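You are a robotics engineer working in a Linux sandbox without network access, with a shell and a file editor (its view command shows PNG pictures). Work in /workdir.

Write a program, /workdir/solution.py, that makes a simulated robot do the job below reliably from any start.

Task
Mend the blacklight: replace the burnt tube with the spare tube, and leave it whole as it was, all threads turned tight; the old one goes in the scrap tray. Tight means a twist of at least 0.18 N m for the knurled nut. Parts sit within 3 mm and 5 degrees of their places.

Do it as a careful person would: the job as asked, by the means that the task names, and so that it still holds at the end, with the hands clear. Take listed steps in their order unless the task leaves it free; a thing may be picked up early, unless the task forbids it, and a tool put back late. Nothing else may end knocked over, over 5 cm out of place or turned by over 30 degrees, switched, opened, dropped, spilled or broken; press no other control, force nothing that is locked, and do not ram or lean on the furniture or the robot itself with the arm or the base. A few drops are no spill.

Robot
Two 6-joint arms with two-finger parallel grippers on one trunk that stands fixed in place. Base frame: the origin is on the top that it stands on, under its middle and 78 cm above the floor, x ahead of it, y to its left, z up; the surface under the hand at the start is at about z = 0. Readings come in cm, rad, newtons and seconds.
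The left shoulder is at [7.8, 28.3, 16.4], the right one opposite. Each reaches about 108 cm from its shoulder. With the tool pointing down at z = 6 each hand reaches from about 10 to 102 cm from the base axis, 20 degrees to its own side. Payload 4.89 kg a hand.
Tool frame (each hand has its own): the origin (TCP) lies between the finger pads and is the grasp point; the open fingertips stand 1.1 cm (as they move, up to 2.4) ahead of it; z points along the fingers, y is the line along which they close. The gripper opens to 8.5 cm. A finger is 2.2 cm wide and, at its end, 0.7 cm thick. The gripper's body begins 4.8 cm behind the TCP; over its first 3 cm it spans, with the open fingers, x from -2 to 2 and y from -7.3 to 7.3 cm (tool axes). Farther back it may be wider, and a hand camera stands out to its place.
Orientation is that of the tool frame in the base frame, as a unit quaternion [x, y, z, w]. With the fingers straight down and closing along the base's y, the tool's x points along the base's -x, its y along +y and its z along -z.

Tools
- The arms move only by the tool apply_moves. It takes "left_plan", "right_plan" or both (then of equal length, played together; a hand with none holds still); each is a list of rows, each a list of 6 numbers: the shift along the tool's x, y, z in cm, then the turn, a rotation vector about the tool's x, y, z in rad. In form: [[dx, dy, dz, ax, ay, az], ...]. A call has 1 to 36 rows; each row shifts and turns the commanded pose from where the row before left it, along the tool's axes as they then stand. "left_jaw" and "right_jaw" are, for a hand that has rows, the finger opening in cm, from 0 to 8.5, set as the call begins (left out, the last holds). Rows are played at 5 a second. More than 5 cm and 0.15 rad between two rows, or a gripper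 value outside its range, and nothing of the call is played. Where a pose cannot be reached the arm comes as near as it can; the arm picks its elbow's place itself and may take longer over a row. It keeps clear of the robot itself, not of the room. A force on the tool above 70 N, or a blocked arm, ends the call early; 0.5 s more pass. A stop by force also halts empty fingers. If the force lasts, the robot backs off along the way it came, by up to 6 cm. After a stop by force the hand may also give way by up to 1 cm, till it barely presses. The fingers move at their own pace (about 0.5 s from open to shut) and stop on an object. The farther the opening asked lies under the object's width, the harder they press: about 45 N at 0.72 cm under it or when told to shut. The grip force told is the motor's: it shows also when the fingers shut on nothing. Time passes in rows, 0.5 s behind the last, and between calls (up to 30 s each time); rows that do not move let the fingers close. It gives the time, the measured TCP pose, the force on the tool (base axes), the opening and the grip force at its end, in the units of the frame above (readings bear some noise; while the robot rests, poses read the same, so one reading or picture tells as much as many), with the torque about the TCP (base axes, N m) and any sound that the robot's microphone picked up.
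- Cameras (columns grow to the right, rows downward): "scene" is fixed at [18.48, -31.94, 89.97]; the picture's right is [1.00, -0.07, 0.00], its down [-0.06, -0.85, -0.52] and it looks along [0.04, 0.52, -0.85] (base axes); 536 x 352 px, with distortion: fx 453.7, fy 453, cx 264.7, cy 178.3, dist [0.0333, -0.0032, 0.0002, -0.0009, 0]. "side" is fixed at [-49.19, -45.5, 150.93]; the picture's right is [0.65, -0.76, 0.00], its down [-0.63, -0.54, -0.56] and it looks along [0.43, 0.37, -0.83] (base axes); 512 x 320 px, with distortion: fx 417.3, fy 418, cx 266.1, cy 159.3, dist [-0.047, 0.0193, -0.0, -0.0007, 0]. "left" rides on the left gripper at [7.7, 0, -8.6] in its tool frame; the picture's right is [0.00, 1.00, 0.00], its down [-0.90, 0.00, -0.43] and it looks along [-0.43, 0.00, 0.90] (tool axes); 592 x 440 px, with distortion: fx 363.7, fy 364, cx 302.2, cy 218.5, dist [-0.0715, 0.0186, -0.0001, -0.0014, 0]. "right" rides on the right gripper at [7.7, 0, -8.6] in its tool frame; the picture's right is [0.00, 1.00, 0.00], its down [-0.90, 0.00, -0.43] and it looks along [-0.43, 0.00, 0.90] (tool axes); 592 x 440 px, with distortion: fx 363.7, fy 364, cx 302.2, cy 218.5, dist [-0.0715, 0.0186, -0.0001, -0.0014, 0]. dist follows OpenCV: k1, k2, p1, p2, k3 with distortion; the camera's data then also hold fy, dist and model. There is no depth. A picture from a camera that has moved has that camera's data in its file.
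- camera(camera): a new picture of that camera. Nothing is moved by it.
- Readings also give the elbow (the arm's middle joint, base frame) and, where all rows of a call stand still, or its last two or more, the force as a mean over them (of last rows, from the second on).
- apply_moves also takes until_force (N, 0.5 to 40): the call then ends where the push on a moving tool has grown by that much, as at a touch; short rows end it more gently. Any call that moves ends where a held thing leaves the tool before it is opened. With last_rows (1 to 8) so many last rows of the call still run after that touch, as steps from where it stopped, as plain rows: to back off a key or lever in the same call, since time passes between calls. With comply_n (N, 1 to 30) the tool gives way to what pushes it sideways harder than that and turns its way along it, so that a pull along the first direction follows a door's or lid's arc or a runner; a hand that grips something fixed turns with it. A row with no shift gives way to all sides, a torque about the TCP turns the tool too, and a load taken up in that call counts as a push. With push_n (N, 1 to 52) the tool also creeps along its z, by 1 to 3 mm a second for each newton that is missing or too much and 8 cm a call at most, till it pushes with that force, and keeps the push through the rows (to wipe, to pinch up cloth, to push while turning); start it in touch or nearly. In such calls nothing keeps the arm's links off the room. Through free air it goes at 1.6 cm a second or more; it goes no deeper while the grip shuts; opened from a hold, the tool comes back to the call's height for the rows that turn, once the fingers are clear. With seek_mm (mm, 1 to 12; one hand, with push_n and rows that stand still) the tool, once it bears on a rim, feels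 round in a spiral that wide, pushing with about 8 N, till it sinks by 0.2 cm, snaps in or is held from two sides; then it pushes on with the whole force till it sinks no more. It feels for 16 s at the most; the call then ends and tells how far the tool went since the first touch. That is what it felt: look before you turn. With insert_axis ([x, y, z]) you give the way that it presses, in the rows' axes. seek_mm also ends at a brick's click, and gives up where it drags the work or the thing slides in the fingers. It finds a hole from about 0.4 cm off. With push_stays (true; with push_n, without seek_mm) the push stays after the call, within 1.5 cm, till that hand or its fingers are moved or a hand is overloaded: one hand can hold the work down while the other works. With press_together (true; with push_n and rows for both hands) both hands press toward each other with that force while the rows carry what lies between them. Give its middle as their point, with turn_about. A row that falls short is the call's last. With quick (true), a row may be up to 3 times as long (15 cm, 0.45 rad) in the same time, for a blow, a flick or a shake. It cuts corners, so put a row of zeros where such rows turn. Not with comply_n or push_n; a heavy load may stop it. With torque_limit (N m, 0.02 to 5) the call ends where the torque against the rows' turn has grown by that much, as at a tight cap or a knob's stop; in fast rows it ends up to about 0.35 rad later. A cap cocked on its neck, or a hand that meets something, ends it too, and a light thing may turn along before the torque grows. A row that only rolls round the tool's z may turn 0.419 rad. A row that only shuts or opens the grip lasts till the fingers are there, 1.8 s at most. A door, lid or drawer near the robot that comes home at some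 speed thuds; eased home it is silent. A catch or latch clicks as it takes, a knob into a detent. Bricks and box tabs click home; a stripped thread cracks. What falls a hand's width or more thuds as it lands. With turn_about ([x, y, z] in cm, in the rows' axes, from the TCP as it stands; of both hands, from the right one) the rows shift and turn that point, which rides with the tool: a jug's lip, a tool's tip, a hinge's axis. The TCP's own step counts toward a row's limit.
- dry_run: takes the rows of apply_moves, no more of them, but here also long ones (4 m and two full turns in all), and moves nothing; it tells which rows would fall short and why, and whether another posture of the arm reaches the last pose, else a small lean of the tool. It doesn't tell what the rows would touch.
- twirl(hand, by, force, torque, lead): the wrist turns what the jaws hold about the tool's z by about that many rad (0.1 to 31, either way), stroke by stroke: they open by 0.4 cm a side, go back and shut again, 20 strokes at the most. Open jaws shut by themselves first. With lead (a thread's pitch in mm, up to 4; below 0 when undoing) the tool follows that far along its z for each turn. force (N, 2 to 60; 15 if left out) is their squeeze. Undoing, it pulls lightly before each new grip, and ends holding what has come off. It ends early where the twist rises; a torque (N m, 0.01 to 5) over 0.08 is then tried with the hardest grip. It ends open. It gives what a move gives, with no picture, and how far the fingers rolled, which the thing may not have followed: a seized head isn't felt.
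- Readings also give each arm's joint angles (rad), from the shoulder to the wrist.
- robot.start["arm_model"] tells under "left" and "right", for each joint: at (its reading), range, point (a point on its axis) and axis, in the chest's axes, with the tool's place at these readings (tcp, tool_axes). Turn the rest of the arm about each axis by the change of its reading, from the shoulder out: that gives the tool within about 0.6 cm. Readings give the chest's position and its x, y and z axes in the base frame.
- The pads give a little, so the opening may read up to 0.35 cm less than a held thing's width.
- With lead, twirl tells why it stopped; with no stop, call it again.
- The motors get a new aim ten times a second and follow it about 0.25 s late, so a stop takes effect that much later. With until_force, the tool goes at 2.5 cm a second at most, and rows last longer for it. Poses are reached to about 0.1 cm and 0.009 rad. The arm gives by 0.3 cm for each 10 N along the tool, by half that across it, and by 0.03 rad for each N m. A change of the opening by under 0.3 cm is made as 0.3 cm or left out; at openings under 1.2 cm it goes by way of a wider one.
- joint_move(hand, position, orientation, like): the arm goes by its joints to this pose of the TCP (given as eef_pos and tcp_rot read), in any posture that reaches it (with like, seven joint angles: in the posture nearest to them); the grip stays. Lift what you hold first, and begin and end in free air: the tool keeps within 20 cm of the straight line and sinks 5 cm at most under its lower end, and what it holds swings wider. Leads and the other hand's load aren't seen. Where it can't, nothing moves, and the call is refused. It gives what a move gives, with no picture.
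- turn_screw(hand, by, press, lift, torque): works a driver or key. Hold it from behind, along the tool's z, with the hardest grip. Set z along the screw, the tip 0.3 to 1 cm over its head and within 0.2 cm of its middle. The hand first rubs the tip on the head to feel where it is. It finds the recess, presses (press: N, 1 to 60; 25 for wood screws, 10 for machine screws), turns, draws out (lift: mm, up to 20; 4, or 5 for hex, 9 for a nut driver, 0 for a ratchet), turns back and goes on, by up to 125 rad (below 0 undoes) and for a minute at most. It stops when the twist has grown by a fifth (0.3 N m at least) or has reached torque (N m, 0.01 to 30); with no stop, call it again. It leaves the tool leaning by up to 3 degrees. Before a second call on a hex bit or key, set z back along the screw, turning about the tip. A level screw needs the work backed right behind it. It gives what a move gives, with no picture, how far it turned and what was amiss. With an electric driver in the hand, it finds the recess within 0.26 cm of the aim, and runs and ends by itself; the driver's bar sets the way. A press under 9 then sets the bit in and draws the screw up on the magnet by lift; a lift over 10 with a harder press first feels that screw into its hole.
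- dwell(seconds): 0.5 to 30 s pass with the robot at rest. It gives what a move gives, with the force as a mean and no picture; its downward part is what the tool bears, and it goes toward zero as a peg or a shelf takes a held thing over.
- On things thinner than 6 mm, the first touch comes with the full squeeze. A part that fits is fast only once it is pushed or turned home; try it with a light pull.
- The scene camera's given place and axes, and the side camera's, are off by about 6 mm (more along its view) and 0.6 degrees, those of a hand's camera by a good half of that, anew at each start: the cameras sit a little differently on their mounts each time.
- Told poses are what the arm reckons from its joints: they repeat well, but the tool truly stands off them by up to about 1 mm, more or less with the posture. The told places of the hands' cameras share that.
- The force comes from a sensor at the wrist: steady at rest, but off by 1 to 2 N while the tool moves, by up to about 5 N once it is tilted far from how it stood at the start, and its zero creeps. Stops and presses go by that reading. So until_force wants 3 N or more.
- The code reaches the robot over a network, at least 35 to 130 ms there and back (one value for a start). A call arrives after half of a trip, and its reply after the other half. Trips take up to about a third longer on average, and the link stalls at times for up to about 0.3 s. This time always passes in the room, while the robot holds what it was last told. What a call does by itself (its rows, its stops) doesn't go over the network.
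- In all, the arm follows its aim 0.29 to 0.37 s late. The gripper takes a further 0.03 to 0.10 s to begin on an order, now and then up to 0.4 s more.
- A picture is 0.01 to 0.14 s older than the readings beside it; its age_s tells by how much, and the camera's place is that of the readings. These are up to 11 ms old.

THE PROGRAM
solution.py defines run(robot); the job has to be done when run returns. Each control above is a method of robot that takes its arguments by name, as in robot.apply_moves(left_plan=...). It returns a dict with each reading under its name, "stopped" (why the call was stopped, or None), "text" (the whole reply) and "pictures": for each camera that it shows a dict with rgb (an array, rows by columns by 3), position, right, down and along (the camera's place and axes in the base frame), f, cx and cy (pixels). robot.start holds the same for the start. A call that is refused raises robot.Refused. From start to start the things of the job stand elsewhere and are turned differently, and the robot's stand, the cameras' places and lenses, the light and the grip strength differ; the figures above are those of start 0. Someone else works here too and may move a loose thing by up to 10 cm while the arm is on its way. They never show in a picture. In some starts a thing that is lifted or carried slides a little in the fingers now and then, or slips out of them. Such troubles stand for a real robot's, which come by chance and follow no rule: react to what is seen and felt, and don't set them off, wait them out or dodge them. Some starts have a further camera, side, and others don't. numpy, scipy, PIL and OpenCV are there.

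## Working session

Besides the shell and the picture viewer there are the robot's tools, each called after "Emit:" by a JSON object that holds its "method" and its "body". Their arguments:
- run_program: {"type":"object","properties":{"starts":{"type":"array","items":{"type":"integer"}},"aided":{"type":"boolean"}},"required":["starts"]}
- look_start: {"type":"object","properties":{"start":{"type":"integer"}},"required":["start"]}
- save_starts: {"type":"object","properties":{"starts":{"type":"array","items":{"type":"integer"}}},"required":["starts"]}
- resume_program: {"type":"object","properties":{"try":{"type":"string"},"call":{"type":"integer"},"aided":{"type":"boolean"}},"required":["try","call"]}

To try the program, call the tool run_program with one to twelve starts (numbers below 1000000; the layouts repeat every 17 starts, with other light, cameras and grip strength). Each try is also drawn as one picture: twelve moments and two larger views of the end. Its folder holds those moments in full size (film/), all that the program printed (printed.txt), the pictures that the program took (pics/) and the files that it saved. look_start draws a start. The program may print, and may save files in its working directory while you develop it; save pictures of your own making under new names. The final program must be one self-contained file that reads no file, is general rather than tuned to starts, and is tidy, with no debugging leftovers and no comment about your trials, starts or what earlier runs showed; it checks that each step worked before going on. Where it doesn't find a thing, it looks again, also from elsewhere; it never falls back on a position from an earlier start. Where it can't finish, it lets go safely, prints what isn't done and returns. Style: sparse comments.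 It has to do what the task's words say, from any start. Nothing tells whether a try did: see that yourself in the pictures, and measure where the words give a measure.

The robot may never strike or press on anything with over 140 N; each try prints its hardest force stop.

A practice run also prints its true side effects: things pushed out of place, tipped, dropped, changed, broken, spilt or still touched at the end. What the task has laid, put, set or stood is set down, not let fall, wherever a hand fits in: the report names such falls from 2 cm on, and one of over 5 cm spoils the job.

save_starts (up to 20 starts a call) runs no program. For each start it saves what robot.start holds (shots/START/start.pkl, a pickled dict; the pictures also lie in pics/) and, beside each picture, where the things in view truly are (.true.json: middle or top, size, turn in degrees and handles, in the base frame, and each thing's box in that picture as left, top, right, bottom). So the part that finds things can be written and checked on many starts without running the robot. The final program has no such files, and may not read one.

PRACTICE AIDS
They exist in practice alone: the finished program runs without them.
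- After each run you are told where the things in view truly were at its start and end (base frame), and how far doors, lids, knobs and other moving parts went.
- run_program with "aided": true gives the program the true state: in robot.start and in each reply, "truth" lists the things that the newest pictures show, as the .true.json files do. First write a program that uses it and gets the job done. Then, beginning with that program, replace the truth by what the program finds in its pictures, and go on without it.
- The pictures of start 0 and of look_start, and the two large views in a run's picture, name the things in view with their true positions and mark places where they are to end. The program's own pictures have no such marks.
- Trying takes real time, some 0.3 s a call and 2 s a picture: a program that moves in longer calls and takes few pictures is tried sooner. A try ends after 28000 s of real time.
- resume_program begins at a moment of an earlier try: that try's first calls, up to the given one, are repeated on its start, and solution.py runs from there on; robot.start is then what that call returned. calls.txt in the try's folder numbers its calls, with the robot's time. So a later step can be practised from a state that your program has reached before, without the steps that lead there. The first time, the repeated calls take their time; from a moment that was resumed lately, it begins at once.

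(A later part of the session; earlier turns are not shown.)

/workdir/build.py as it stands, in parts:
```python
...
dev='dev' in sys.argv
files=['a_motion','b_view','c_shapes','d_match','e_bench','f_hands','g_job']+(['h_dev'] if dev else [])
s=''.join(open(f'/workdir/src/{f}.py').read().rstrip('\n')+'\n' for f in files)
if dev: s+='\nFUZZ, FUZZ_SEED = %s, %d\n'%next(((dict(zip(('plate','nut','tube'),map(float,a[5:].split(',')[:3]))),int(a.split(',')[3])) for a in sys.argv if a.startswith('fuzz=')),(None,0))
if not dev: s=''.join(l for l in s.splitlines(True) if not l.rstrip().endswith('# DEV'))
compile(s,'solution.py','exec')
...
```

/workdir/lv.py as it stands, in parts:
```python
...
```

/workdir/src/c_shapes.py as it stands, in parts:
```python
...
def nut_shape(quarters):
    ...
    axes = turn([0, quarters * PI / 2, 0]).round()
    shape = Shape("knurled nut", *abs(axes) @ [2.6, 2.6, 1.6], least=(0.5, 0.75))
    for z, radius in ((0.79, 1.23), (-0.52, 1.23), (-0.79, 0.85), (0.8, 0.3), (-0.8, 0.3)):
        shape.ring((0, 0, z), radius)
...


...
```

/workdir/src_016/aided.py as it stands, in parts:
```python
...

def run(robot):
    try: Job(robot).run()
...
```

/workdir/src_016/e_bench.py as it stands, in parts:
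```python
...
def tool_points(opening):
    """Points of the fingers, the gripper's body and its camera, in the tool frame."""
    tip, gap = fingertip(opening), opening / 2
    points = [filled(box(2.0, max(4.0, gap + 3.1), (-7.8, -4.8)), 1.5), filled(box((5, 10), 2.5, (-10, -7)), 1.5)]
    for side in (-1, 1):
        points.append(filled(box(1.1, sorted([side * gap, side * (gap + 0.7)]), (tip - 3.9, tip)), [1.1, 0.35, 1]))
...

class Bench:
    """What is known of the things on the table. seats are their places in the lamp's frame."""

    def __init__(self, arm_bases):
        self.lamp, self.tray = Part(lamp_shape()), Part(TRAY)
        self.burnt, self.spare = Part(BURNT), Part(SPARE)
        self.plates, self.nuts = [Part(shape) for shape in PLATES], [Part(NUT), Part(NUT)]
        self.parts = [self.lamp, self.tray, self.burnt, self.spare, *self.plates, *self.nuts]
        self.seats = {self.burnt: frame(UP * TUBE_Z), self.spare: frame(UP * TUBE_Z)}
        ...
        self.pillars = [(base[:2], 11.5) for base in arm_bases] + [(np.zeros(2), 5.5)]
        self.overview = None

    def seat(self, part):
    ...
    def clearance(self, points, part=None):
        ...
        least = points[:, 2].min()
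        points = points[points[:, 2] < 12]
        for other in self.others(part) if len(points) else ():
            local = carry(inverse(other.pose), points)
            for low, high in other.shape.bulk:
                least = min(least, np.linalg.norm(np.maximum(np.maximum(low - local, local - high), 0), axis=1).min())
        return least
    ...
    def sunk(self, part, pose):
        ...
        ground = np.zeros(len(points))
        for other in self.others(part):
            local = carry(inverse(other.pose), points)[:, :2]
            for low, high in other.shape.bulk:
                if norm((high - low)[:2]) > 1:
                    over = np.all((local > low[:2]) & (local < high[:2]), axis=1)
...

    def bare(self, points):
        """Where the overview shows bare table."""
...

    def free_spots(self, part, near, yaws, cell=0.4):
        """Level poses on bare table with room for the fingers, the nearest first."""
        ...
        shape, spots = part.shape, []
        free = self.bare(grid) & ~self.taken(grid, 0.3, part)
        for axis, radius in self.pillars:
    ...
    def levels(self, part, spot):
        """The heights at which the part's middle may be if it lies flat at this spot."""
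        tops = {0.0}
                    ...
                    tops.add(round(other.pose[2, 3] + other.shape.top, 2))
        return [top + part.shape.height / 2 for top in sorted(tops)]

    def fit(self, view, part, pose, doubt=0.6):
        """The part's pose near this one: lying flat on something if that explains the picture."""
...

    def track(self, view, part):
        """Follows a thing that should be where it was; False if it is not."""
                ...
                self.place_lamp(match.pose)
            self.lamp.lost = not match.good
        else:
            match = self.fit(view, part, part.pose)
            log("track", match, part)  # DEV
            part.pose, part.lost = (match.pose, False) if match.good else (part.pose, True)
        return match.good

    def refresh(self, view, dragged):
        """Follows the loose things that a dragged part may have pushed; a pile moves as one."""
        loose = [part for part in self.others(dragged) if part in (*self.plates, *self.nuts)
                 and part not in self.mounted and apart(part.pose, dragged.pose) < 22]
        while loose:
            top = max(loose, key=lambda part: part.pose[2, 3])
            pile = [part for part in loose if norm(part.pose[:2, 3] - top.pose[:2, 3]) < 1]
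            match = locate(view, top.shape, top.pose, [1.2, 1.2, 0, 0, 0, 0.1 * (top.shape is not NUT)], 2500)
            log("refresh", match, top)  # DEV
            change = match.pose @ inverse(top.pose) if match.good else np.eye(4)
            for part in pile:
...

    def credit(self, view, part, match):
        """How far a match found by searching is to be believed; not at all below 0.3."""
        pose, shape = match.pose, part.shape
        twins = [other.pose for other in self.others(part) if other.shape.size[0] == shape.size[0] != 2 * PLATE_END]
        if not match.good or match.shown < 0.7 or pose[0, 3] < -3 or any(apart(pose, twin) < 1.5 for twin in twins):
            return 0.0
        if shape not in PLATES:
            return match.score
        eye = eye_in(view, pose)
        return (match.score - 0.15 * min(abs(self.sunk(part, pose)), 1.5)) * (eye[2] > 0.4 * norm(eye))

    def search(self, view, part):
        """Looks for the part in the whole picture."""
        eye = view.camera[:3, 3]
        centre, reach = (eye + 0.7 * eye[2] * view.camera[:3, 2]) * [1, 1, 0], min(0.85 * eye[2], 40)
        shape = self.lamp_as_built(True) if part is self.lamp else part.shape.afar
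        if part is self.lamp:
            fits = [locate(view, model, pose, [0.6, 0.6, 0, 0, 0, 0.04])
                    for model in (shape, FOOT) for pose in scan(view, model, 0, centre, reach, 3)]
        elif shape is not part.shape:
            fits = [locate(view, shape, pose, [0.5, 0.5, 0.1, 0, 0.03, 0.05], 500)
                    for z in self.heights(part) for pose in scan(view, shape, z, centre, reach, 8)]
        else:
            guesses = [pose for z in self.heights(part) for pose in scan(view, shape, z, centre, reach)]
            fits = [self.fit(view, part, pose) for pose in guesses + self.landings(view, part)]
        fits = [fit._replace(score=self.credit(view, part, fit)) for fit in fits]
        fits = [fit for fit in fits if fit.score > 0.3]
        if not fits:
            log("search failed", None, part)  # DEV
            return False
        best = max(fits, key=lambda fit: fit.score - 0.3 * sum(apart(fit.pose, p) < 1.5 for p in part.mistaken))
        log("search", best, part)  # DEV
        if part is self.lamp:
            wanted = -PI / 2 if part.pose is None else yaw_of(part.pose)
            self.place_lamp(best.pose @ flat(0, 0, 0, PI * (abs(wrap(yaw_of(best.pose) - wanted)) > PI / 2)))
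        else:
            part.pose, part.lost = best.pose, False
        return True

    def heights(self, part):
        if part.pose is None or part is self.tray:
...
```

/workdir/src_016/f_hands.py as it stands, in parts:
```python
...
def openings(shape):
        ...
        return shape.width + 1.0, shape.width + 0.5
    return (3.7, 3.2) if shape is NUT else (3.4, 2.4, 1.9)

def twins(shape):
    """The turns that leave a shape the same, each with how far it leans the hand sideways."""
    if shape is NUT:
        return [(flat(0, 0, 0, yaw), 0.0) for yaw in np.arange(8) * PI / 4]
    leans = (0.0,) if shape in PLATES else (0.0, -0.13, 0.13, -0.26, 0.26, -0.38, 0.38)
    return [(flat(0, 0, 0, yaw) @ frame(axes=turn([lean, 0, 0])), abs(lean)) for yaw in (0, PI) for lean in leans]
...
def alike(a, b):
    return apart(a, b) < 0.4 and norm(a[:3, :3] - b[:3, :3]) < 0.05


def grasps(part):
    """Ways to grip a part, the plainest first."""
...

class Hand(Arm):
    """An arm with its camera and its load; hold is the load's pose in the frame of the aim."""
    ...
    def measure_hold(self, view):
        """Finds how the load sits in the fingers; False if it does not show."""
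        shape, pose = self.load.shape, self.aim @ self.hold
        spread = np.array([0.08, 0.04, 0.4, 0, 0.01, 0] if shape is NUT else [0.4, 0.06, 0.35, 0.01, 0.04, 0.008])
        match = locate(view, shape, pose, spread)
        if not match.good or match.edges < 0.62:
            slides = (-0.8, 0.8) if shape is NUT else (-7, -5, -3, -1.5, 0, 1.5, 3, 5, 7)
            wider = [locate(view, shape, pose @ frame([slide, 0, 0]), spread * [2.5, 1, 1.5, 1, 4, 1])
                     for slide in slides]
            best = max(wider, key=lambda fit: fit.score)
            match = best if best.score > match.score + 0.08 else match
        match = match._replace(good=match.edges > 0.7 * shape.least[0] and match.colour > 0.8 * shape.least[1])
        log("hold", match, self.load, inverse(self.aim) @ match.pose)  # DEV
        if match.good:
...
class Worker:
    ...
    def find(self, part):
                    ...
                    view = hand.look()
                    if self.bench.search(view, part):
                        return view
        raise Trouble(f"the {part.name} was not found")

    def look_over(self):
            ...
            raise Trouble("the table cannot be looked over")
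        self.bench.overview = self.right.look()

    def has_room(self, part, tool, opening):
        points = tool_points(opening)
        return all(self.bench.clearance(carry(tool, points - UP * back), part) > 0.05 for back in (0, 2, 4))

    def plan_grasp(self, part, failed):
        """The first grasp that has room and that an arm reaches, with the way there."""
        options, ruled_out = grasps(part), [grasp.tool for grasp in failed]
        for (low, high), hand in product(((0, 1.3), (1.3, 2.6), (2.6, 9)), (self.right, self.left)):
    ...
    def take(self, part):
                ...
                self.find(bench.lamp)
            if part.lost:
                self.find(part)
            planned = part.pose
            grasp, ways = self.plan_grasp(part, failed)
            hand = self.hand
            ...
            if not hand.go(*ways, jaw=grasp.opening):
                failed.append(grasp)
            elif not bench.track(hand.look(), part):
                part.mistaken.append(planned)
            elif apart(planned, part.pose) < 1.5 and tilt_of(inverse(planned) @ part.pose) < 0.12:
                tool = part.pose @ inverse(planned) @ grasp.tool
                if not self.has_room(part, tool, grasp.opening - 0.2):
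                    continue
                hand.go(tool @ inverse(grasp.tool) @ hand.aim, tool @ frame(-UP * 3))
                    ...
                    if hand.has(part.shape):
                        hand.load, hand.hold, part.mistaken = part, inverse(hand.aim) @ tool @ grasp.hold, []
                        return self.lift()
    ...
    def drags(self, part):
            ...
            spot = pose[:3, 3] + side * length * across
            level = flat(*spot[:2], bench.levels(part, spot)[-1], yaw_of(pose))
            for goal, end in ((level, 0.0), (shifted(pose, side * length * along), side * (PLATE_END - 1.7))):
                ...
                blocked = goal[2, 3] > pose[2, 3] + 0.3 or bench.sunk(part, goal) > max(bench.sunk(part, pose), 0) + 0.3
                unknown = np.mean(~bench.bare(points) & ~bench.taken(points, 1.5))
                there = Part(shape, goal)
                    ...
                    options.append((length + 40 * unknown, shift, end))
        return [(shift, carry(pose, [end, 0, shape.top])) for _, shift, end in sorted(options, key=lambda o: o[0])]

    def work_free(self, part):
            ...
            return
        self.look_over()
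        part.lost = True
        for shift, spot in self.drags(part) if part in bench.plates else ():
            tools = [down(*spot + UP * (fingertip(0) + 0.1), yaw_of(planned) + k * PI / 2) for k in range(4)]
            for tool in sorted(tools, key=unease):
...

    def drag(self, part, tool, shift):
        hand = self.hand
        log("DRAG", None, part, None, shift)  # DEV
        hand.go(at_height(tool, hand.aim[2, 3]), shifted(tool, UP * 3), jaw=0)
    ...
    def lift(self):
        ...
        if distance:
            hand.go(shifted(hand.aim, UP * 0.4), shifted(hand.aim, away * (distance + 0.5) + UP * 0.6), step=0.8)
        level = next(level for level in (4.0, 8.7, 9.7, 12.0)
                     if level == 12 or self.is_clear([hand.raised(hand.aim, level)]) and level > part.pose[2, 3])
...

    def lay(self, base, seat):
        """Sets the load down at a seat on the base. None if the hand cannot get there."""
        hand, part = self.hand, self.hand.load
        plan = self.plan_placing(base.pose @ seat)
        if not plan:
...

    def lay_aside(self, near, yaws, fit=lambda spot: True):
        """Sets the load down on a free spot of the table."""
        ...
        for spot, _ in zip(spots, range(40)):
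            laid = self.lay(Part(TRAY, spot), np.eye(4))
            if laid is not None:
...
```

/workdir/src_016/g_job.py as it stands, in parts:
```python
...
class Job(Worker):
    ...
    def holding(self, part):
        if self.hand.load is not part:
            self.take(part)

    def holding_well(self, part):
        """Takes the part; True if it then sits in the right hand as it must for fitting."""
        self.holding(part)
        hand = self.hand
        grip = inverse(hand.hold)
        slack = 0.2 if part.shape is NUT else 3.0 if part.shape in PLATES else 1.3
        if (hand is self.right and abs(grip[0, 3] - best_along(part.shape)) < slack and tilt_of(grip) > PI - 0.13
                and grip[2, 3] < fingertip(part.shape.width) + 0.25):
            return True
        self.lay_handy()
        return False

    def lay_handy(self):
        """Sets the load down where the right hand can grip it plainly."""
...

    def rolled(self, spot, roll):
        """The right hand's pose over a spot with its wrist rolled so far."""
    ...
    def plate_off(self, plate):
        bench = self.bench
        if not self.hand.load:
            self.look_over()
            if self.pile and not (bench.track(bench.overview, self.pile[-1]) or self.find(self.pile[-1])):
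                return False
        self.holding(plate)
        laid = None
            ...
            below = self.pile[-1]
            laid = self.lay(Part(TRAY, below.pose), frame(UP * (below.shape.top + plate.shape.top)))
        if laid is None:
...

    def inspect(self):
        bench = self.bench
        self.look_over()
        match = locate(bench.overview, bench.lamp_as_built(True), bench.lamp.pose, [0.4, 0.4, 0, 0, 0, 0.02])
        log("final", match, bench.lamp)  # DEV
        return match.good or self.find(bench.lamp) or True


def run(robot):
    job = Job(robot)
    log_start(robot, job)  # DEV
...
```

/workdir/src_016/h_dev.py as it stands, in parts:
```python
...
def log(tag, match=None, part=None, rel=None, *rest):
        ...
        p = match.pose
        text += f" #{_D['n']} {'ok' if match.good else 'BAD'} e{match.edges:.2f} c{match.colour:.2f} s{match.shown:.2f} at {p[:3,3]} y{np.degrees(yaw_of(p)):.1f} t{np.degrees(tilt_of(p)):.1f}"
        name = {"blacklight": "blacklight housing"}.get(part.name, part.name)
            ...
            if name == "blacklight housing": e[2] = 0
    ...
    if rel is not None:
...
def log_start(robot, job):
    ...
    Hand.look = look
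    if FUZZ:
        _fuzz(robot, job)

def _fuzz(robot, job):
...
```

```bash
cd /workdir && python3 - <<'E'
import glob,json,re
for d in sorted(glob.glob('shots/*'),key=lambda d:int(d.split('/')[1])):
    n={}
    for f in glob.glob(d+'/pics/*.true.json'):
        x=json.load(open(f)); x=x if isinstance(x,list) else x.get('things',x.get('truth',x))
        for t in x: n[t['name']]=t
    g=lambda k:(n[k]['centre'],n[k]['yaw'],n[k]['tilt']) if k in n else None
    print(d,g('tube cradle'),g('spare tube'),g('tube guard')[0][:2])
E
```

```text
shots/0 ([17.1, 56.2, 1.1], -128.0, 0) ([23.5, 55.5, 1.2], -169.0, 5) [18.0, 20.0]
shots/1 None ([24.8, 26.2, 1.2], -41.0, 3) [13.0, 5.0]
shots/2 None ([16.4, 29.8, 0.8], 141.0, 0) [18.0, 5.0]
shots/3 ([16.3, 30.0, 1.1], -115.0, 0) ([23.6, 30.1, 1.1], -176.0, 3) [18.0, 0.0]
shots/4 ([26.0, 28.0, 1.1], -90.0, 0) ([13.2, 21.4, 0.8], -125.0, 0) [18.0, 0.0]
shots/5 None ([8.1, 26.4, 0.8], 12.0, 0) [13.0, 5.0]
shots/6 None ([25.7, 51.0, 0.8], -88.0, 0) [13.0, 15.0]
shots/7 None ([17.6, 16.7, 0.8], -170.0, 0) [13.0, 0.0]
shots/8 ([26.0, 43.0, 1.1], -90.0, 0) ([18.5, 43.0, 0.8], 81.0, 0) [18.0, 15.0]
shots/9 ([21.0, 33.0, 1.1], -90.0, 0) ([9.3, 29.6, 0.8], -13.0, 0) [13.0, 5.0]
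shots/10 ([21.0, 43.0, 1.1], -90.0, 0) ([3.2, 21.4, 0.8], 90.0, 0) [13.0, 15.0]
shots/11 None ([15.8, 22.5, 0.8], -46.0, 0) [18.0, 0.0]
shots/12 None ([17.1, 25.2, 0.8], -42.0, 0) [18.0, 0.0]
shots/13 None ([22.5, 19.1, 1.1], 7.0, 3) [18.0, -10.0]
shots/14 None ([25.8, 34.9, 1.3], -8.0, 4) [18.0, 10.0]
shots/15 None ([10.7, 8.5, 0.8], 120.0, 47) [18.0, -10.0]
shots/16 None ([5.6, 19.5, 0.8], -3.0, 0) [13.0, 0.0]
```

View /workdir/start0/pics/000_scene.png

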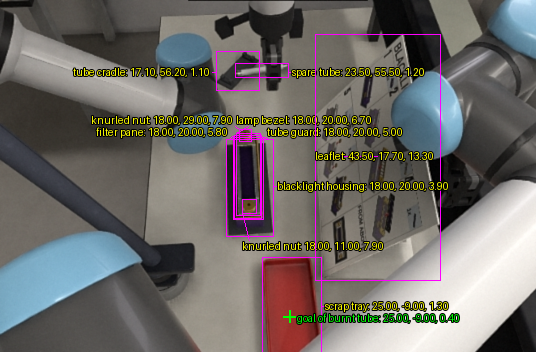

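```bash
cd /workdir && python3 - <<'E'
def edit(p,*pairs):
    s=open(p).read()
    for a,b in pairs:
        if isinstance(a,tuple):
            i=s.index(a[0]); j=s.index(a[1],i) if a[1] else len(s); s=s[:i]+b+s[j:]
        else:
            assert s.count(a)==1,(a,s.count(a)); s=s.replace(a,b)
    open(p,'w').write(s)
open('/workdir/ed.py','w').write('''def edit(p,*pairs):
    p='/workdir/src/'+p+'.py'; s=open(p).read()
    for a,b in pairs:
        if isinstance(a,tuple):
            i=s.index(a[0]); j=s.index(a[1],i) if a[1] else len(s); s=s[:i]+b+s[j:]
        else:
            assert s.count(a)==1,(a,s.count(a)); s=s.replace(a,b)
    open(p,'w').write(s)
''')
E
python3 - <<'E'
import sys; sys.path.insert(0,'/workdir')
from ed import edit
edit('e_bench',
('''    points = [filled(box(2.0, max(4.0, gap + 3.1), (-7.8, -4.8)), 1.5), filled(box((5, 10), 2.5, (-10, -7)), 1.5)]
''','''    points = [filled(box(2.0, max(4.0, gap + 3.1), (-7.8, -4.8)), 1.5), filled(box((5, 10), 2.5, (-10, -7)), 1.5),
              filled(box(4.0, 4.0, (-28, -11)), 4.5)]
'''),
("Points of the fingers, the gripper's body and its camera,","Points of the fingers, the gripper's body, its camera and the wrist,"),
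('''class Bench:
''','''def guises(shape, pose):
    """The ways in which a thing that is about here may lie."""
    if shape not in NUTS:
        return [(shape, pose)]
    bottom = shifted(pose, -UP * shape.height / 2)
    return [(guise, bottom @ flat(0, 0, guise.height / 2, yaw)) for guise in NUTS for yaw in guise.yaws]


def looks_right(view, match):
    """The burnt tube is blackened near its ends, and the spare is not."""
    if match.shape not in (*TUBES, DISTANT_SPARE):
        return True
    shades = []
    for xs in (np.linspace(4.3, 5.1, 5), np.linspace(1, 3, 5)):
        pixels = draw(view, match.pose, np.outer([*xs, *-xs], ray(0)))
        shades.append(view.pick(view.rgb.mean(2), pixels)[view.pick(view.clear, pixels) > 0])
    return all(map(len, shades)) and (np.median(shades[0]) < 0.7 * np.median(shades[1])) == (match.shape is BURNT)


class Bench:
'''),
('self.lamp, self.tray = Part(lamp_shape()), Part(TRAY)','self.lamp, self.tray, self.leaflet = Part(lamp_shape()), Part(TRAY), Part(LEAFLET)'),
('[self.lamp, self.tray, self.burnt,','[self.lamp, self.tray, self.leaflet, self.burnt,'),
('''        self.overview = None
''','''        self.overviews, self.vacated = [], []
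'''),
('''        points = points[points[:, 2] < 12]
        for other in self.others(part) if len(points) else ():
            local = carry(inverse(other.pose), points)
            for low, high in other.shape.bulk:
''','''        for other in self.others(part):
            local = carry(inverse(other.pose), points[points[:, 2] < other.pose[2, 3] + other.shape.height + 4])
            for low, high in other.shape.bulk if len(local) else ():
'''),
(('    def bare(self','    def free_spots'),'''    def survey(self, view):
        """Takes in a picture of the table from high up."""
        self.overviews, self.vacated = self.overviews + [view], []
        leaflet, match = self.leaflet, None
        if not leaflet.lost:
            match = locate(view, LEAFLET, leaflet.pose, [0.4, 0.4, 0, 0, 0, 0.015])
        if not (match and match.good):
            match = max((locate(view, LEAFLET, self.lamp.pose @ frame([x, 25.5, 0]), [2.5, 1.6, 0, 0, 0, 0.08], 3000)
                         for x in range(-12, 13, 4)), key=lambda fit: fit.score)
        log("leaflet", match, leaflet)  # DEV
        if match.good and match.score > 0.29:
            leaflet.pose, leaflet.lost = match.pose, False

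    def bare(self, points):
        """Where nothing unknown stands: the table shows bare there, or did before a known thing covered it."""
        shown = [view.pick((view.colours["bare"] > 0.5) & (view.clear > 0), view.project(points * [1, 1, 0]))
                 for view in self.overviews]
        return shown[-1] | np.any(shown, 0) & covered(points, self.others(None) + self.vacated, 2.0)

'''),
('~self.taken(grid, 0.3, part)','~covered(grid, self.others(part), 0.3)'),
('''def guises(shape, pose):''','''def covered(points, parts, margin):
    return np.any([np.all(abs(carry(inverse(part.pose), points)[..., :2]) < part.shape.size[:2] / 2 + margin, -1)
                   for part in parts], 0)


def guises(shape, pose):'''),
('''        """The heights at which the part's middle may be if it lies flat at this spot."""''','''        """The heights of what the part may lie on at this spot."""'''),
('return [top + part.shape.height / 2 for top in sorted(tops)]','return sorted(tops)'),
(('    def fit(self','    def track'),'''    def fit(self, view, part, shape, pose):
        """The part's pose near this one: lying flat on something if that explains the picture."""
        if shape is TRAY:
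            return locate(view, shape, pose, [0.6, 0.6, 0, 0, 0, 0.07])
        turns = [0.05 * (shape in PLATES), 0.04, 0.07] if shape not in NUTS else [0, 0, 0.3 * (shape is TIPPED_NUT)]
        free = locate(view, shape, pose, [0.6, 0.6, 0.4, *turns])
        fits = [free]
        for z in np.add(self.levels(part, free.pose[:3, 3]), shape.height / 2):
            if abs(z - free.pose[2, 3]) < 0.8 and tilt_of(free.pose) < 0.15:
                level = flat(*free.pose[:2, 3], z, yaw_of(free.pose))
                match = locate(view, shape, level, [0.3, 0.3, 0, 0, 0, 0.2 * turns[2]], 600)
                fits.append(match._replace(score=match.score + 0.06))
        return max(fits, key=lambda match: match.score)

'''),
('''            self.lamp.lost = not match.good
        else:
            match = self.fit(view, part, part.pose)
            log("track", match, part)  # DEV
            part.pose, part.lost = (match.pose, False) if match.good else (part.pose, True)
        return match.good
''','''            self.lamp.lost = not match.good
            return match.good
        match = max((self.fit(view, part, *guise) for guise in guises(part.shape, part.pose)), key=merit)
        log("track", match, part)  # DEV
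        part.lost = not (likely(match) and looks_right(view, match))
        if not part.lost:
            part.shape, part.pose = match.shape, match.pose
        return not part.lost
'''),
(('    def refresh','        while loose'),'''    def refresh(self, view, mover):
        """Follows the loose things that a fallen or dragged part may have pushed; a pile moves as one."""
        view.hide(mover.pose, mover.shape.bulk)
        loose = [part for part in self.others(mover) if part in (*self.plates, *self.nuts)
                 and part not in self.mounted and apart(part.pose, mover.pose) < 22]
'''),
("0.1 * (top.shape is not NUT)]","0.1 * (top in self.plates)]"),
("if match.good else np.eye(4)","if match.good and match.shown > 0.3 else np.eye(4)"),
(('    def credit',None),'''    def credit(self, view, part, match):
        """How far a match found by searching is to be believed; not at all below 0.3."""
        pose, eye = match.pose, view.camera[:3, 3]
        sight = np.array([eye, 2 * pose[:3, 3] - eye])
        for other in self.others(part):
            if other is self.leaflet or other.name == part.name:
                start, end = carry(inverse(other.pose), sight)
                if not in_sight(other.shape.bulk, end[None], start)[0]:
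                    return 0.0
        if not (match.good and match.shown > 0.7 and pose[0, 3] > -3 and looks_right(view, match)):
            return 0.0
        if match.shape not in PLATES:
            return match.score
        eye = eye_in(view, pose)
        return (match.score - 0.15 * min(abs(self.sunk(part, pose)), 1.5)) * (eye[2] > 0.4 * norm(eye))

    def candidates(self, view, part):
        """Fits of the part wherever the picture suggests it."""
        eye = view.camera[:3, 3]
        centre, reach = (eye + 0.7 * eye[2] * view.camera[:3, 2]) * [1, 1, 0], min(0.85 * eye[2], 40)
        if part is self.lamp:
            return [locate(view, shape, pose, [0.6, 0.6, 0, 0, 0, 0.04]) for shape in (self.lamp_as_built(True), FOOT)
                    for pose in scan(view, shape, 0, centre, reach, 3)]
        fits, fallen = [], part.pose is not None and part is not self.tray
        for top in self.levels(part, part.pose[:3, 3]) if fallen else [0.0]:
            if part is self.spare:
                fits += [locate(view, DISTANT_SPARE, pose, [0.5, 0.5, 0.1, 0, 0.03, 0.05], 500)
                         for pose in scan(view, DISTANT_SPARE, top + SPARE.height / 2, centre, reach, 8)]
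            for shape in NUTS if part in self.nuts else [part.shape] * (fallen or part is self.tray):
                fits += [self.fit(view, part, shape, pose)
                         for pose in scan(view, shape, top + shape.height / 2, centre, reach)]
        if fallen and part not in self.nuts:
            fits += [self.fit(view, part, part.shape, pose) for pose in self.landings(view, part)]
        return fits

    def search(self, view, part):
        """Looks for the part in the whole picture."""
        fits = [fit._replace(score=self.credit(view, part, fit)) for fit in self.candidates(view, part)]
        fits = [fit for fit in fits if fit.score > 0.3]
        if not fits:
            log("search failed", None, part)  # DEV
            return False
        best = max(fits, key=lambda fit: merit(fit) - 0.15 * sum(apart(fit.pose, p) < 1.5 for p in part.mistaken))
        log("search", best, part)  # DEV
        if part is self.lamp:
            wanted = -PI / 2 if part.pose is None else yaw_of(part.pose)
            self.place_lamp(best.pose @ flat(0, 0, 0, PI * (abs(wrap(yaw_of(best.pose) - wanted)) > PI / 2)))
        else:
            part.shape, part.pose, part.lost = best.shape if part in self.nuts else part.shape, best.pose, False
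        return True

    def landings(self, view, part):
        """Poses in which a plate or a tube that fell may lean on something."""
        if part in self.plates:
            leans = [(z, [roll, 0, 0]) for z, roll in product((1.5, 3.0, 5.5, 7.5), (-0.7, -0.25, 0.25, 0.7))]
        else:
            leans = [(z, [0, pitch, 0]) for z, pitch in product((1.5, 3.0, 4.5), (-0.18, -0.06, 0.06, 0.18))]
        spread = [1.5, 1.8, 1.0, 0.2 * (part in self.plates), 0.12, 0.1]
        fits = [locate(view, part.shape, flat(*part.pose[:2, 3], z, yaw_of(part.pose)) @ frame(axes=turn(lean)),
                       spread, 2500) for z, lean in leans if z < part.pose[2, 3] + 1]
        return [fit.pose for fit in sorted(fits, key=lambda fit: -fit.score)[:3]]
'''),
('''def looks_right(''','''def merit(match):
    """A nut is taken to be upright unless the picture speaks against it."""
    return match.score + 0.03 * (match.shape is NUT)


def likely(match):
    """Where a thing is expected, clear edges make up for glare on its colours."""
    return match.good or match.edges > 0.7 and match.colour > 0.4 and match.shown > 0.12


def looks_right('''),
)
edit('f_hands',
('return (3.7, 3.2) if shape is NUT else','return (3.7, 3.2) if shape in NUTS else'),
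('''    if shape is NUT:
        return [(flat(0, 0, 0, yaw), 0.0) for yaw in np.arange(8) * PI / 4]
''','''    if shape in NUTS:
        yaws = (0.0, -0.2, 0.2) if shape is TIPPED_NUT else np.arange(8) * PI / 4
        return [(flat(0, 0, 0, yaw), abs(yaw) * (shape is TIPPED_NUT)) for yaw in yaws]
'''),
(('def grasps(part)','class Hand'),'''def grasps(shape, pose):
    """Ways to grip a thing, the plainest first. A nut that is to be turned over is taken with the camera low."""
    alongs = (0.0,) if shape in NUTS else (0.0, 2.5, -2.5, 4.5, -4.5, 6.0, -6.0)
    pitches = (0.0, 0.3, -0.3) if shape in NUTS else (0.0, 0.3, -0.3, 0.6, -0.6, 0.9, -0.9)
    best_pitch, found = 0.3 * (shape in NUTS and shape is not NUT), []
    for (twin, lean), along, pitch, (rank, opening), shallow in product(twins(shape), alongs, pitches,
                                                                        enumerate(openings(shape)), (0.0, 0.25)):
        grip = frame([along, 0, 0], turn([0, pitch, 0])) @ down(0, 0, 0, 0)
        tips = corners(box(1.1, opening / 2 + 0.7, [fingertip(shape.width)] * 2))
        margin = 0.1 if lean else 0.25 + max(shallow, 0.6 * min(abs(pose[2, 1]), 0.3) * (shape in PLATES))
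        depth = (margin - shape.height / 2 - carry(twin @ grip, tips)[:, 2].min()) / -(twin @ grip)[2, 2]
        if depth < fingertip(shape.width) + 0.9 * abs(pitch) - 0.12 and not (shallow and (lean or pitch)):
            grip = grip @ frame(-UP * depth)
            tool = pose @ twin @ grip
            cost = 0.2 * (abs(along - best_along(shape)) + rank) + 1.6 * abs(pitch - best_pitch) + 3 * lean
            found.append(Grasp(cost + 6 * shallow + unease(tool), tool, inverse(grip), opening))
    return sorted(found, key=lambda grasp: grasp.cost)


'''),
(('        shape, pose = self.load.shape, self.aim @ self.hold','        log("hold"'),'''        shape, pose = self.load.shape, self.aim @ self.hold
        spread = np.array([0.08, 0.04, 0.4, 0, 0.01, 0] if shape in NUTS else [0.4, 0.06, 0.35, 0.01, 0.04, 0.008])
        match = locate(view, shape, pose, spread)
        if not match.good or match.edges < 0.62:
            slides = product((-0.6, 0, 0.6), (-0.25, 0, 0.25)) if shape in NUTS else product(range(-7, 8, 2), [0])
            best = max((locate(view, shape, pose @ frame([slide, 0, 0], turn([0, pitch, 0])),
                               spread * [2.5, 1, 1.5, 1, 4, 1]) for slide, pitch in slides), key=merit)
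            match = best if best.score > match.score + 0.08 else match
        fair = match.edges > 0.7 * shape.least[0] and match.colour > 0.8 * shape.least[1]
        match = match._replace(good=fair or likely(match))
'''),
('''                    if self.bench.search(view, part):
                        return view
''','''                    if self.bench.search(view, part):
                        return view
'''),
('self.bench.overview = self.right.look()','''view = self.right.look()
        self.bench.survey(view)
        return view'''),
('options, ruled_out = grasps(part),','options, ruled_out = grasps(part.shape, part.pose),'),
('''            if part.lost:
                self.find(part)
            planned = part.pose
''','''            if part.lost:
                bench.refresh(self.find(part), part)
            shape, planned = part.shape, part.pose
'''),
('''                failed.append(grasp)
            elif not bench.track(hand.look(), part):
                part.mistaken.append(planned)
            elif apart(planned, part.pose) < 1.5 and tilt_of(inverse(planned) @ part.pose) < 0.12:
''','''                failed.append(grasp)
                hand.go(hand.raised(hand.aim, 20))
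                self.look_over()
            elif not bench.track(hand.look(), part):
                part.mistaken.append(planned)
            elif part.shape is shape and apart(planned, part.pose) < 1.5 and angle_between(planned, part.pose) < 0.15:
'''),
('''                        hand.load, hand.hold, part.mistaken =''','''                        bench.vacated.append(Part(shape, part.pose))
                        hand.load, hand.hold, part.mistaken ='''),
('bench.levels(part, spot)[-1], yaw_of(pose))','bench.levels(part, spot)[-1] + shape.top, yaw_of(pose))'),
(('                unknown = np.mean','        return [(shift'),'''                unknown = np.mean(~bench.bare(points) & ~covered(points, bench.others(None), 1.5))
                if not blocked and any(self.has_room(part, grasp.tool, grasp.opening + 0.5)
                                       for grasp in grasps(shape, goal)[:60]):
                    options.append((length + 40 * unknown + 6 * (not bench.clear_of_robot(points + 3 * UP)), shift, end))
'''),
('''                    return
        part.mistaken.append(planned)
''','''                    return
'''),
('''            hand.go(shifted(hand.aim, UP * 0.4), shifted(hand.aim, away * (distance + 0.5) + UP * 0.6), step=0.8)
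''','''            hand.go(shifted(hand.aim, UP * 0.5), step=0.8)
            hand.touch(shifted(hand.aim, away * (distance + 0.5)), 3, 0.4)
'''),
('def lay(self, base, seat):','def lay(self, base, seat, turns=None):'),
('plan = self.plan_placing(base.pose @ seat)','plan = self.plan_placing(base.pose @ seat, turns)'),
('def lay_aside(self, near, yaws, fit=lambda spot: True):','def lay_aside(self, near, yaws, fit=lambda spot: True, turns=None):'),
('self.lay(Part(TRAY, spot), np.eye(4))','self.lay(Part(self.hand.load.shape, spot), np.eye(4), turns)'),
)
edit('e_bench',('''def covered(''','''def angle_between(a, b):
    return norm(rotvec(a[:3, :3].T @ b[:3, :3]))


def covered('''))
edit('f_hands',('norm(a[:3, :3] - b[:3, :3]) < 0.05','angle_between(a, b) < 0.04'))
edit('g_job',
('''        self.look_over()
        for part in (bench.tray, bench.spare):
            if not bench.search(bench.overview, part):
''','''        view = self.look_over()
        for part in (bench.tray, bench.spare):
            if not bench.search(view, part):
'''),
('''            self.take(part)

''','''            self.take(part)
        if part.shape in (TIPPED_NUT, UPTURNED_NUT):
            self.turn_up(part)
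            raise Again

    def turn_up(self, nut):
        """Sets the nut down nearly a quarter turn nearer to upright; it topples the rest of the way."""
        hand = self.hand
        nut.shape, hand.hold = NUTS[NUTS.index(nut.shape) - 1], hand.hold @ frame(axes=turn([0, PI / 2, 0]))
        axes = turn([0, -1.0, 0]) @ (down(0, 0, 0, 0) @ hand.hold)[:3, :3]
        log("TURN UP", None, nut, None, NUTS.index(nut.shape), rotvec(axes))  # DEV
        turns = [(flat(0, 0, 0.6, yaw) @ frame(axes=axes), 0.0) for yaw in np.arange(8) * PI / 4]
        self.lay_aside(self.on_lamp(15.5 * np.sign(self.bench.seats[nut][0, 3]), 3), [0], self.is_handy, turns)

'''),
(('    def lay_handy','    def rolled'),'''    def is_handy(self, spot):
        """Whether the right hand can grip plainly there."""
        return (all(norm(spot[:2, 3] - hand.base[:2]) > 21 for hand in (self.right, self.left))
                and self.right.within_reach(down(*spot[:2, 3], 12, -PI / 2)))

    def lay_handy(self):
        part, yaw = self.hand.load, yaw_of(self.bench.lamp.pose)
        log("RELAY", None, part)  # DEV
        self.lay_aside(part.pose[:3, 3] * [0.5, 0.5, 0] + self.on_lamp(0, 8) / 2, [yaw, yaw + PI / 2], self.is_handy)

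'''),
(('''        if not self.hand.load:
            self.look_over()
            if self.pile''','        self.holding(plate)'),'''        if plate in bench.mounted:
            view = self.look_over()
            if self.pile and not bench.track(view, self.pile[-1]):
                self.find(self.pile[-1])
'''),
('Part(TRAY, below.pose)','Part(below.shape, below.pose)'),
(('    def inspect','def run(robot)'),'''    def inspect(self):
        """A last look at the lamp and the tray, which also takes the hand clear."""
        self.find(self.bench.lamp)
        if self.is_scrapped():
            return True
        self.scrap()
        return False


'''),
)
edit('h_dev',('text += f" #{_D','text += "" if match.shape not in NUTS else "/" + "UTI"[NUTS.index(match.shape)]\n        text += f" #{_D'),('"nut" if part.shape is NUT','"nut" if part.shape in NUTS'),('(part.shape is not NUT)','(part.shape not in NUTS)'))
E
grep -n "overview\b\|is NUT\|is not NUT\|taken(\|\.afar\|\.seen(\|heights(" src/[e-g]_*.py
```

```text
src/e_bench.py:58:    return match.score + 0.03 * (match.shape is NUT)
src/f_hands.py:51:    best_pitch, found = 0.3 * (shape in NUTS and shape is not NUT), []
src/g_job.py:98:        slack = 0.2 if part.shape is NUT else 3.0 if part.shape in PLATES else 1.3
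src/g_job.py:230:        spread = [0.15, 0.15, 0.3, 0, 0, 0] if part.shape is NUT else [0.2, 0.2, 0.3, 0.01, 0.02, 0.02]
```

```bash
cd /workdir && python3 - <<'E'
from ed import edit
edit('e_bench',
(('        fits = [fit._replace(score=self.credit','        if not fits:'),'''        fits = [fit._replace(score=self.credit(view, part, fit)) for fit in self.candidates(view, part)]
        fits = [fit for fit in fits if fit.score > 0.3]
'''),
("best = max(fits, key=lambda fit: merit(fit) - 0.15 * sum(apart(fit.pose, p) < 1.5 for p in part.mistaken))","best = max(fits, key=merit)"),
(('        if match.shape not in PLATES:','    def candidates'),'''        score = match.score - 0.1 * sum(apart(pose, other) < 1.5 for other in part.mistaken)
        if match.shape not in PLATES:
            return score
        eye = eye_in(view, pose)
        return (score - 0.15 * min(abs(self.sunk(part, pose)), 1.5)) * (eye[2] > 0.4 * norm(eye))

'''))
edit('f_hands',('''                    return

    def drag(''','''                    return
        part.mistaken.append(planned)

    def drag('''))
E
cat >> lv.py <<'E'
def truth_bench(S,n):
    """a bench as the truth has it at picture n"""
    b=Bench([np.array([6,-42,0.]),np.array([6,42,0.])]); last={}; nuts=[]
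    for e in S[1:n+1]:
        for t in e['truth']:
            if 'centre' in t: last[t['name']]=t
        k=[t for t in e['truth'] if t['name']=='knurled nut']
        if len(k)==2: nuts=k
        elif k and nuts: nuts[int(np.argmin([norm(np.subtract(x['centre'],k[0]['centre'])) for x in nuts]))]=k[0]
    P=lambda t: flat(*t['centre'],np.radians(t['yaw']))
    b.place_lamp(at_height(P(last['blacklight housing']),0))
    for part,t in [(p,last.get(p.name)) for p in (b.tray,b.burnt,b.spare,*b.plates)]+list(zip(b.nuts,sorted(nuts,key=lambda t:t['centre'][1]))):
        if t and apart(P(t),b.seat(part) if part in b.seats else frame([99,0,0]))>0.6 or (t and part is b.spare):
            part.pose,part.lost=P(t),False; b.mounted.discard(part)
    if 'leaflet' in last: b.leaflet.pose,b.leaflet.lost=at_height(P(last['leaflet']),0),False
    return b
E
cat > t30.py <<'E'
from lv import *
import time
def show(tag,b,part,e,ok,t0):
    ts=[t for t in e['truth'] if t['name']==part.name and 'centre' in t]
    t=min(ts,key=lambda t:norm(part.pose[:3,3]-t['centre'])) if ts and part.pose is not None else None
    print(tag,ok,part.name,'UTI'[NUTS.index(part.shape)] if part.shape in NUTS else '',*(('err',np.round(part.pose[:3,3]-t['centre'],1),'yaw',round(np.degrees(yaw_of(part.pose))),'tt',t['tilt']) if ok and t else ()),LAST[0],round(time.time()-t0,1))
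LAST=['']
def log(tag,m=None,*a): LAST[0]=f'e{m.edges:.2f} c{m.colour:.2f} sc{m.score:.2f}' if m else ''
import lv; 
for k,f in vars(Bench).items():
    if callable(f): f.__globals__['log']=log
if __name__=='__main__':
  for run,ns,near in (('016_start13',(18,19,20,21,24),(19.5,3.8,1.3)),('016_start7',(13,16),(12.8,-25.2,.8)),('015_start8',(12,13),(21,1.9,1))):
    S=shots(run)
    for n in ns:
        b=truth_bench(S,n); v=vw(S[n]); nut=min(b.nuts,key=lambda p:norm(p.pose[:3,3]-near)); true=nut.pose
        nut.lost=True; nut.pose=shifted(true,[-3,2,8]); t0=time.time()
        ok=b.search(v,nut); show(f'{run} {n} search',b,nut,S[n],ok,t0)
        if ok: t0=time.time(); show('      track',b,nut,S[n],b.track(v,nut),t0)
  S=shots('016_start16')
  for n in (37,38,39):
    b=truth_bench(S,n); v=vw(S[n]); p=b.burnt; p.lost=True; p.pose=flat(14.35,-4.32,9.56,-PI/2); t0=time.time()
    ok=b.search(v,p); show(f'{n} search',b,p,S[n],ok,t0)
    if ok: print(p.pose[2],[(round(g.cost,1),g.opening,g.hold[:3,3]) for g in grasps(p.shape,p.pose) if all(b.clearance(carry(g.tool,tool_points(g.opening)-UP*k),p)>.05 for k in (0,2,4))][:3])
E
python3 t30.py
```

```text
016_start13 18 search False knurled nut U  0.9
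016_start13 19 search False knurled nut U  0.8
016_start13 20 search False knurled nut U  0.9
016_start13 21 search False knurled nut U  0.9
016_start13 24 search False knurled nut U  0.8
016_start7 13 search True knurled nut U err [0.1 0.1 0. ] yaw 0 tt 180 e0.78 c0.97 sc0.82 0.9
      track True knurled nut U err [0.1 0.1 0. ] yaw 0 tt 180 e0.78 c0.97 sc0.82 0.6
016_start7 16 search False knurled nut U  1.0
015_start8 12 search True knurled nut U err [-0.2 -0.2 -0.2] yaw 0 tt 14 e0.89 c0.97 sc0.94 2.3
      track True knurled nut U err [-0.2 -0.2 -0.2] yaw 0 tt 14 e0.89 c0.97 sc0.94 0.6
015_start8 13 search True knurled nut U err [-0.1 -0.5  0.6] yaw 0 tt 14 e0.81 c0.97 sc0.79 2.3
      track True knurled nut U err [-0.1 -0.4  0.6] yaw 0 tt 14 e0.81 c0.97 sc0.79 0.6
37 search True burnt tube  err [-1.1 -0.2 -2.7] yaw 88 tt 38 e0.48 c0.64 sc0.36 6.3
[0.  0.  1.  1.6] []
38 search True burnt tube  err [ 0.1  0.  -0.3] yaw -89 tt 38 e0.67 c0.83 sc0.58 5.8
[ 0.188 -0.004  0.982  3.993] [(np.float64(0.0), 3.4, array([ 0.   , -0.   ,  1.922])), (np.float64(0.3), 3.4, array([ 0.   , -0.   ,  1.922])), (0.4, 3.4, array([ 0.  , -0.  ,  2.08]))]
39 search True burnt tube  err [ 0.2  0.1 -0.4] yaw -87 tt 38 e0.69 c0.85 sc0.62 5.8
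[ 0.174 -0.008  0.985  3.921] [(np.float64(0.0), 3.4, array([ 0.   , -0.   ,  1.922])), (np.float64(0.3), 3.4, array([ 0.   , -0.   ,  1.922])), (0.4, 3.4, array([ 0.  , -0.  ,  2.08]))]
```

```bash
cd /workdir && python3 - <<'E'
from ed import edit
edit('f_hands',(('        points = tool_points(opening)\n        return all','    def plan_grasp'),'''        """Whether the fingers can get to this pose and shut on the part."""
        points, shut = tool_points(opening), tool_points(min(opening, part.shape.width))
        return all(self.bench.clearance(carry(tool, swept), part) > 0.05
                   for swept in (points, points - 2 * UP, points - 4 * UP, shut))

'''))
E
cat > t31.py <<'E'
from t30 import *
for run,ns,near in (('016_start13',(18,19,20,24),(19.5,3.8,1.3)),('016_start7',(13,16),(12.8,-25.2,.8)),('015_start8',(12,13,16),(21,1.9,1))):
    S=shots(run)
    for n in ns:
        b=truth_bench(S,n); v=vw(S[n]); nut=min(b.nuts,key=lambda p:norm(p.pose[:3,3]-near)); true=nut.pose
        print(run,n,v.project(true[:3,3]))
        fs=[b.fit(v,nut,*g) for g in guises(NUT,at_height(true,0.8))]
        print('   fits',[f"{'UTI'[NUTS.index(m.shape)]} e{m.edges:.2f} c{m.colour:.2f} z{m.pose[2,3]:.1f}" for m in [fs[0],max(fs[1:-1],key=merit),fs[-1]]])
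        eye=v.camera[:3,3]; centre, reach = (eye + 0.7 * eye[2] * v.camera[:3, 2]) * [1, 1, 0], min(0.85 * eye[2], 40)
        print('   scan',[[round(apart(p,true),1) for p in scan(v,s,s.height/2,centre,reach)] for s in NUTS])
E
python3 t31.py
```

```text
016_start13 18 [311.583 126.047]
   fits ['U e0.39 c0.50 z0.8', 'T e0.52 c0.97 z1.3', 'I e0.44 c0.50 z0.8']
   scan [[0.5, 29.4, 22.4, 12.7], [0.2, 4.9, 22.5, 23.9], [0.5, 29.4, 22.5, 12.9]]
016_start13 19 [290.45  173.664]
   fits ['U e0.25 c0.79 z0.8', 'T e0.58 c0.97 z1.3', 'I e0.26 c0.91 z0.8']
   scan [[0.7, 28.2, 3.3, 12.8], [0.5, 28.2, 1.1, 3.4], [0.6, 28.2, 3.0, 6.3]]
016_start13 20 [310.466 114.636]
   fits ['U e0.60 c0.50 z0.8', 'T e0.56 c0.97 z1.3', 'I e0.53 c0.50 z0.8']
   scan [[0.7, 28.8, 4.9, 22.4], [0.4, 29.7, 4.9, 24.2], [0.6, 29.1, 22.6, 12.9]]
016_start13 24 [296.811 175.839]
   fits ['U e0.45 c0.97 z0.8', 'T e0.60 c0.97 z1.3', 'I e0.40 c0.97 z0.8']
   scan [[0.7, 3.9, 4.1], [0.4, 3.6, 4.9, 2.9], [0.7, 3.6, 8.8, 18.5]]
016_start7 13 [419.257 146.439]
   fits ['U e0.78 c0.97 z0.8', 'T e0.55 c0.97 z1.3', 'I e0.72 c0.97 z0.8']
   scan [[0.1, 38.4, 40.3, 21.4], [0.6, 38.4, 39.9, 16.1], [0.1, 38.4, 40.6, 21.1]]
016_start7 16 [ 873.282 -355.51 ]
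   fits ['U e0.00 c0.50 z0.8', 'T e0.00 c0.50 z1.3', 'I e0.00 c0.50 z0.8']
   scan [[36.2, 36.8, 35.8, 30.5], [35.3, 36.2, 37.1, 35.7], [35.3, 36.8, 36.1, 30.4]]
015_start8 12 [264.097  97.237]
   fits ['U e0.89 c0.97 z0.8', 'T e0.35 c0.97 z1.3', 'I e0.67 c0.97 z0.8']
   scan [[0.3, 4.9, 30.2, 10.3], [0.4, 4.8, 26.2, 7.4], [0.3, 4.9, 29.9, 6.7]]
015_start8 13 [289.92  186.609]
   fits ['U e0.73 c0.97 z0.8', 'T e0.39 c0.95 z1.3', 'I e0.51 c0.97 z0.8']
   scan [[0.3, 8.3, 5.8, 4.3], [0.7, 8.1, 5.7, 18.5], [0.3, 8.3, 5.7, 7.3]]
015_start8 16 [292.304 191.167]
   fits ['U e0.85 c0.97 z0.8', 'T e0.42 c0.97 z1.3', 'I e0.57 c0.97 z0.8']
   scan [[0.2, 8.5, 9.0, 6.7], [0.7, 8.2, 14.3, 8.7], [0.2, 8.5, 9.0, 6.7]]
```

```bash
cd /workdir && cat > t32.py <<'E'
from t30 import *
S=shots('016_start13'); n=19; near=(19.5,3.8,1.3)
b=truth_bench(S,n); v=vw(S[n]); nut=min(b.nuts,key=lambda p:norm(p.pose[:3,3]-near)); true=nut.pose
print([(p.name,p.pose[:3,3]) for p in b.others(None)])
nut.lost=True; nut.pose=shifted(true,[-3,2,8])
for m in b.candidates(v,nut):
    if apart(m.pose,true)<2: print(NUTS.index(m.shape),m.edges,m.colour,m.shown,m.good,m.score,b.credit(v,nut,m),np.degrees(yaw_of(m.pose)))
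E
python3 t32.py
```

```text
[('blacklight', array([ 18., -10.,   0.])), ('scrap tray', array([ 25. , -39. ,   1.3])), ('leaflet', array([ 42.6, -13.2,   0. ])), ('burnt tube', array([ 18. , -10. ,   3.2])), ('spare tube', array([22.5, 19.1,  1.1])), ('tube guard', array([ 18., -10.,   5.])), ('filter pane', array([ 18.  , -10.  ,   5.85])), ('lamp bezel', array([ 18. , -10. ,   6.7])), ('knurled nut', array([ 29.4, -24.5,   0.8])), ('knurled nut', array([19.5,  3.8,  1.3]))]
0 0.3378249037912408 0.7352941176470589 1.0 False 0.2654719626147703 0.0 0.0
1 0.3692643354319042 0.9705882352941176 1.0 False 0.41455845307896294 0.0 175.86745995206928
1 0.3581735379778608 0.9472232145421645 1.0 False 0.3917851452489431 0.0 174.68473918721696
2 0.34366520983383303 0.7352941176470589 1.0 False 0.2713122686573625 0.0 0.0
```

```bash
cd /workdir && python3 - <<'E'
from ed import edit
edit('e_bench',(('            for shape in NUTS if part in self.nuts','        if fallen and part not in'),'''            shape = NUT if part in self.nuts else part.shape
            if fallen or part is not self.spare:
                fits += [self.fit(view, part, *guise) for pose in scan(view, shape, top + shape.height / 2, centre, reach)
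                         for guise in guises(shape, pose)]
'''))
edit('c_shapes',('least=(0.5, 0.75))\n    for z, radius','least=(0.44 if quarters == 1 else 0.52, 0.75))\n    for z, radius'))
edit('h_dev',('''    if FUZZ:
''','''    if STOP:
        del job.steps[STOP:]
    if FUZZ:
'''))
s=open('build.py').read()
s=s.replace("if not dev:","if dev: s+='STOP = %d\\n'%next((int(a[5:]) for a in sys.argv if a.startswith('stop=')),0)\nif not dev:")
open('build.py','w').write(s)
E
python3 t30.py | head -14; python3 build.py dev fuzz=0,1,0,1 stop=3
```

```text
016_start13 18 search True knurled nut T err [-0.1  0.1  0. ] yaw 59 tt 90 e0.47 c0.97 sc0.52 2.8
      track True knurled nut T err [-0.1  0.1  0. ] yaw 66 tt 90 e0.52 c0.97 sc0.57 0.7
016_start13 19 search True knurled nut T err [-0.1  0.3  0. ] yaw 65 tt 90 e0.56 c0.97 sc0.60 2.8
      track True knurled nut T err [-0.1  0.2  0. ] yaw 70 tt 90 e0.58 c0.97 sc0.62 0.7
016_start13 20 search False knurled nut U  2.9
016_start13 21 search True knurled nut T err [-0.2  0.4  0. ] yaw 48 tt 90 e0.45 c0.97 sc0.49 2.8
      track True knurled nut T err [-0.2  0.3  0. ] yaw 53 tt 90 e0.44 c0.97 sc0.49 0.7
016_start13 24 search True knurled nut T err [-0.1  0.2  0. ] yaw 66 tt 90 e0.64 c0.97 sc0.68 2.3
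      track True knurled nut T err [-0.1  0.2  0. ] yaw 64 tt 90 e0.60 c0.97 sc0.65 0.7
016_start7 13 search True knurled nut U err [0.1 0.1 0. ] yaw 0 tt 180 e0.78 c0.97 sc0.82 2.7
      track True knurled nut U err [0.1 0.1 0. ] yaw 0 tt 180 e0.78 c0.97 sc0.82 0.6
016_start7 16 search False knurled nut U  3.1
015_start8 12 search True knurled nut U err [-0.2 -0.2 -0.2] yaw 0 tt 14 e0.89 c0.97 sc0.94 7.5
      track True knurled nut U err [-0.2 -0.2 -0.2] yaw 0 tt 14 e0.89 c0.97 sc0.94 0.7
1910 lines
```

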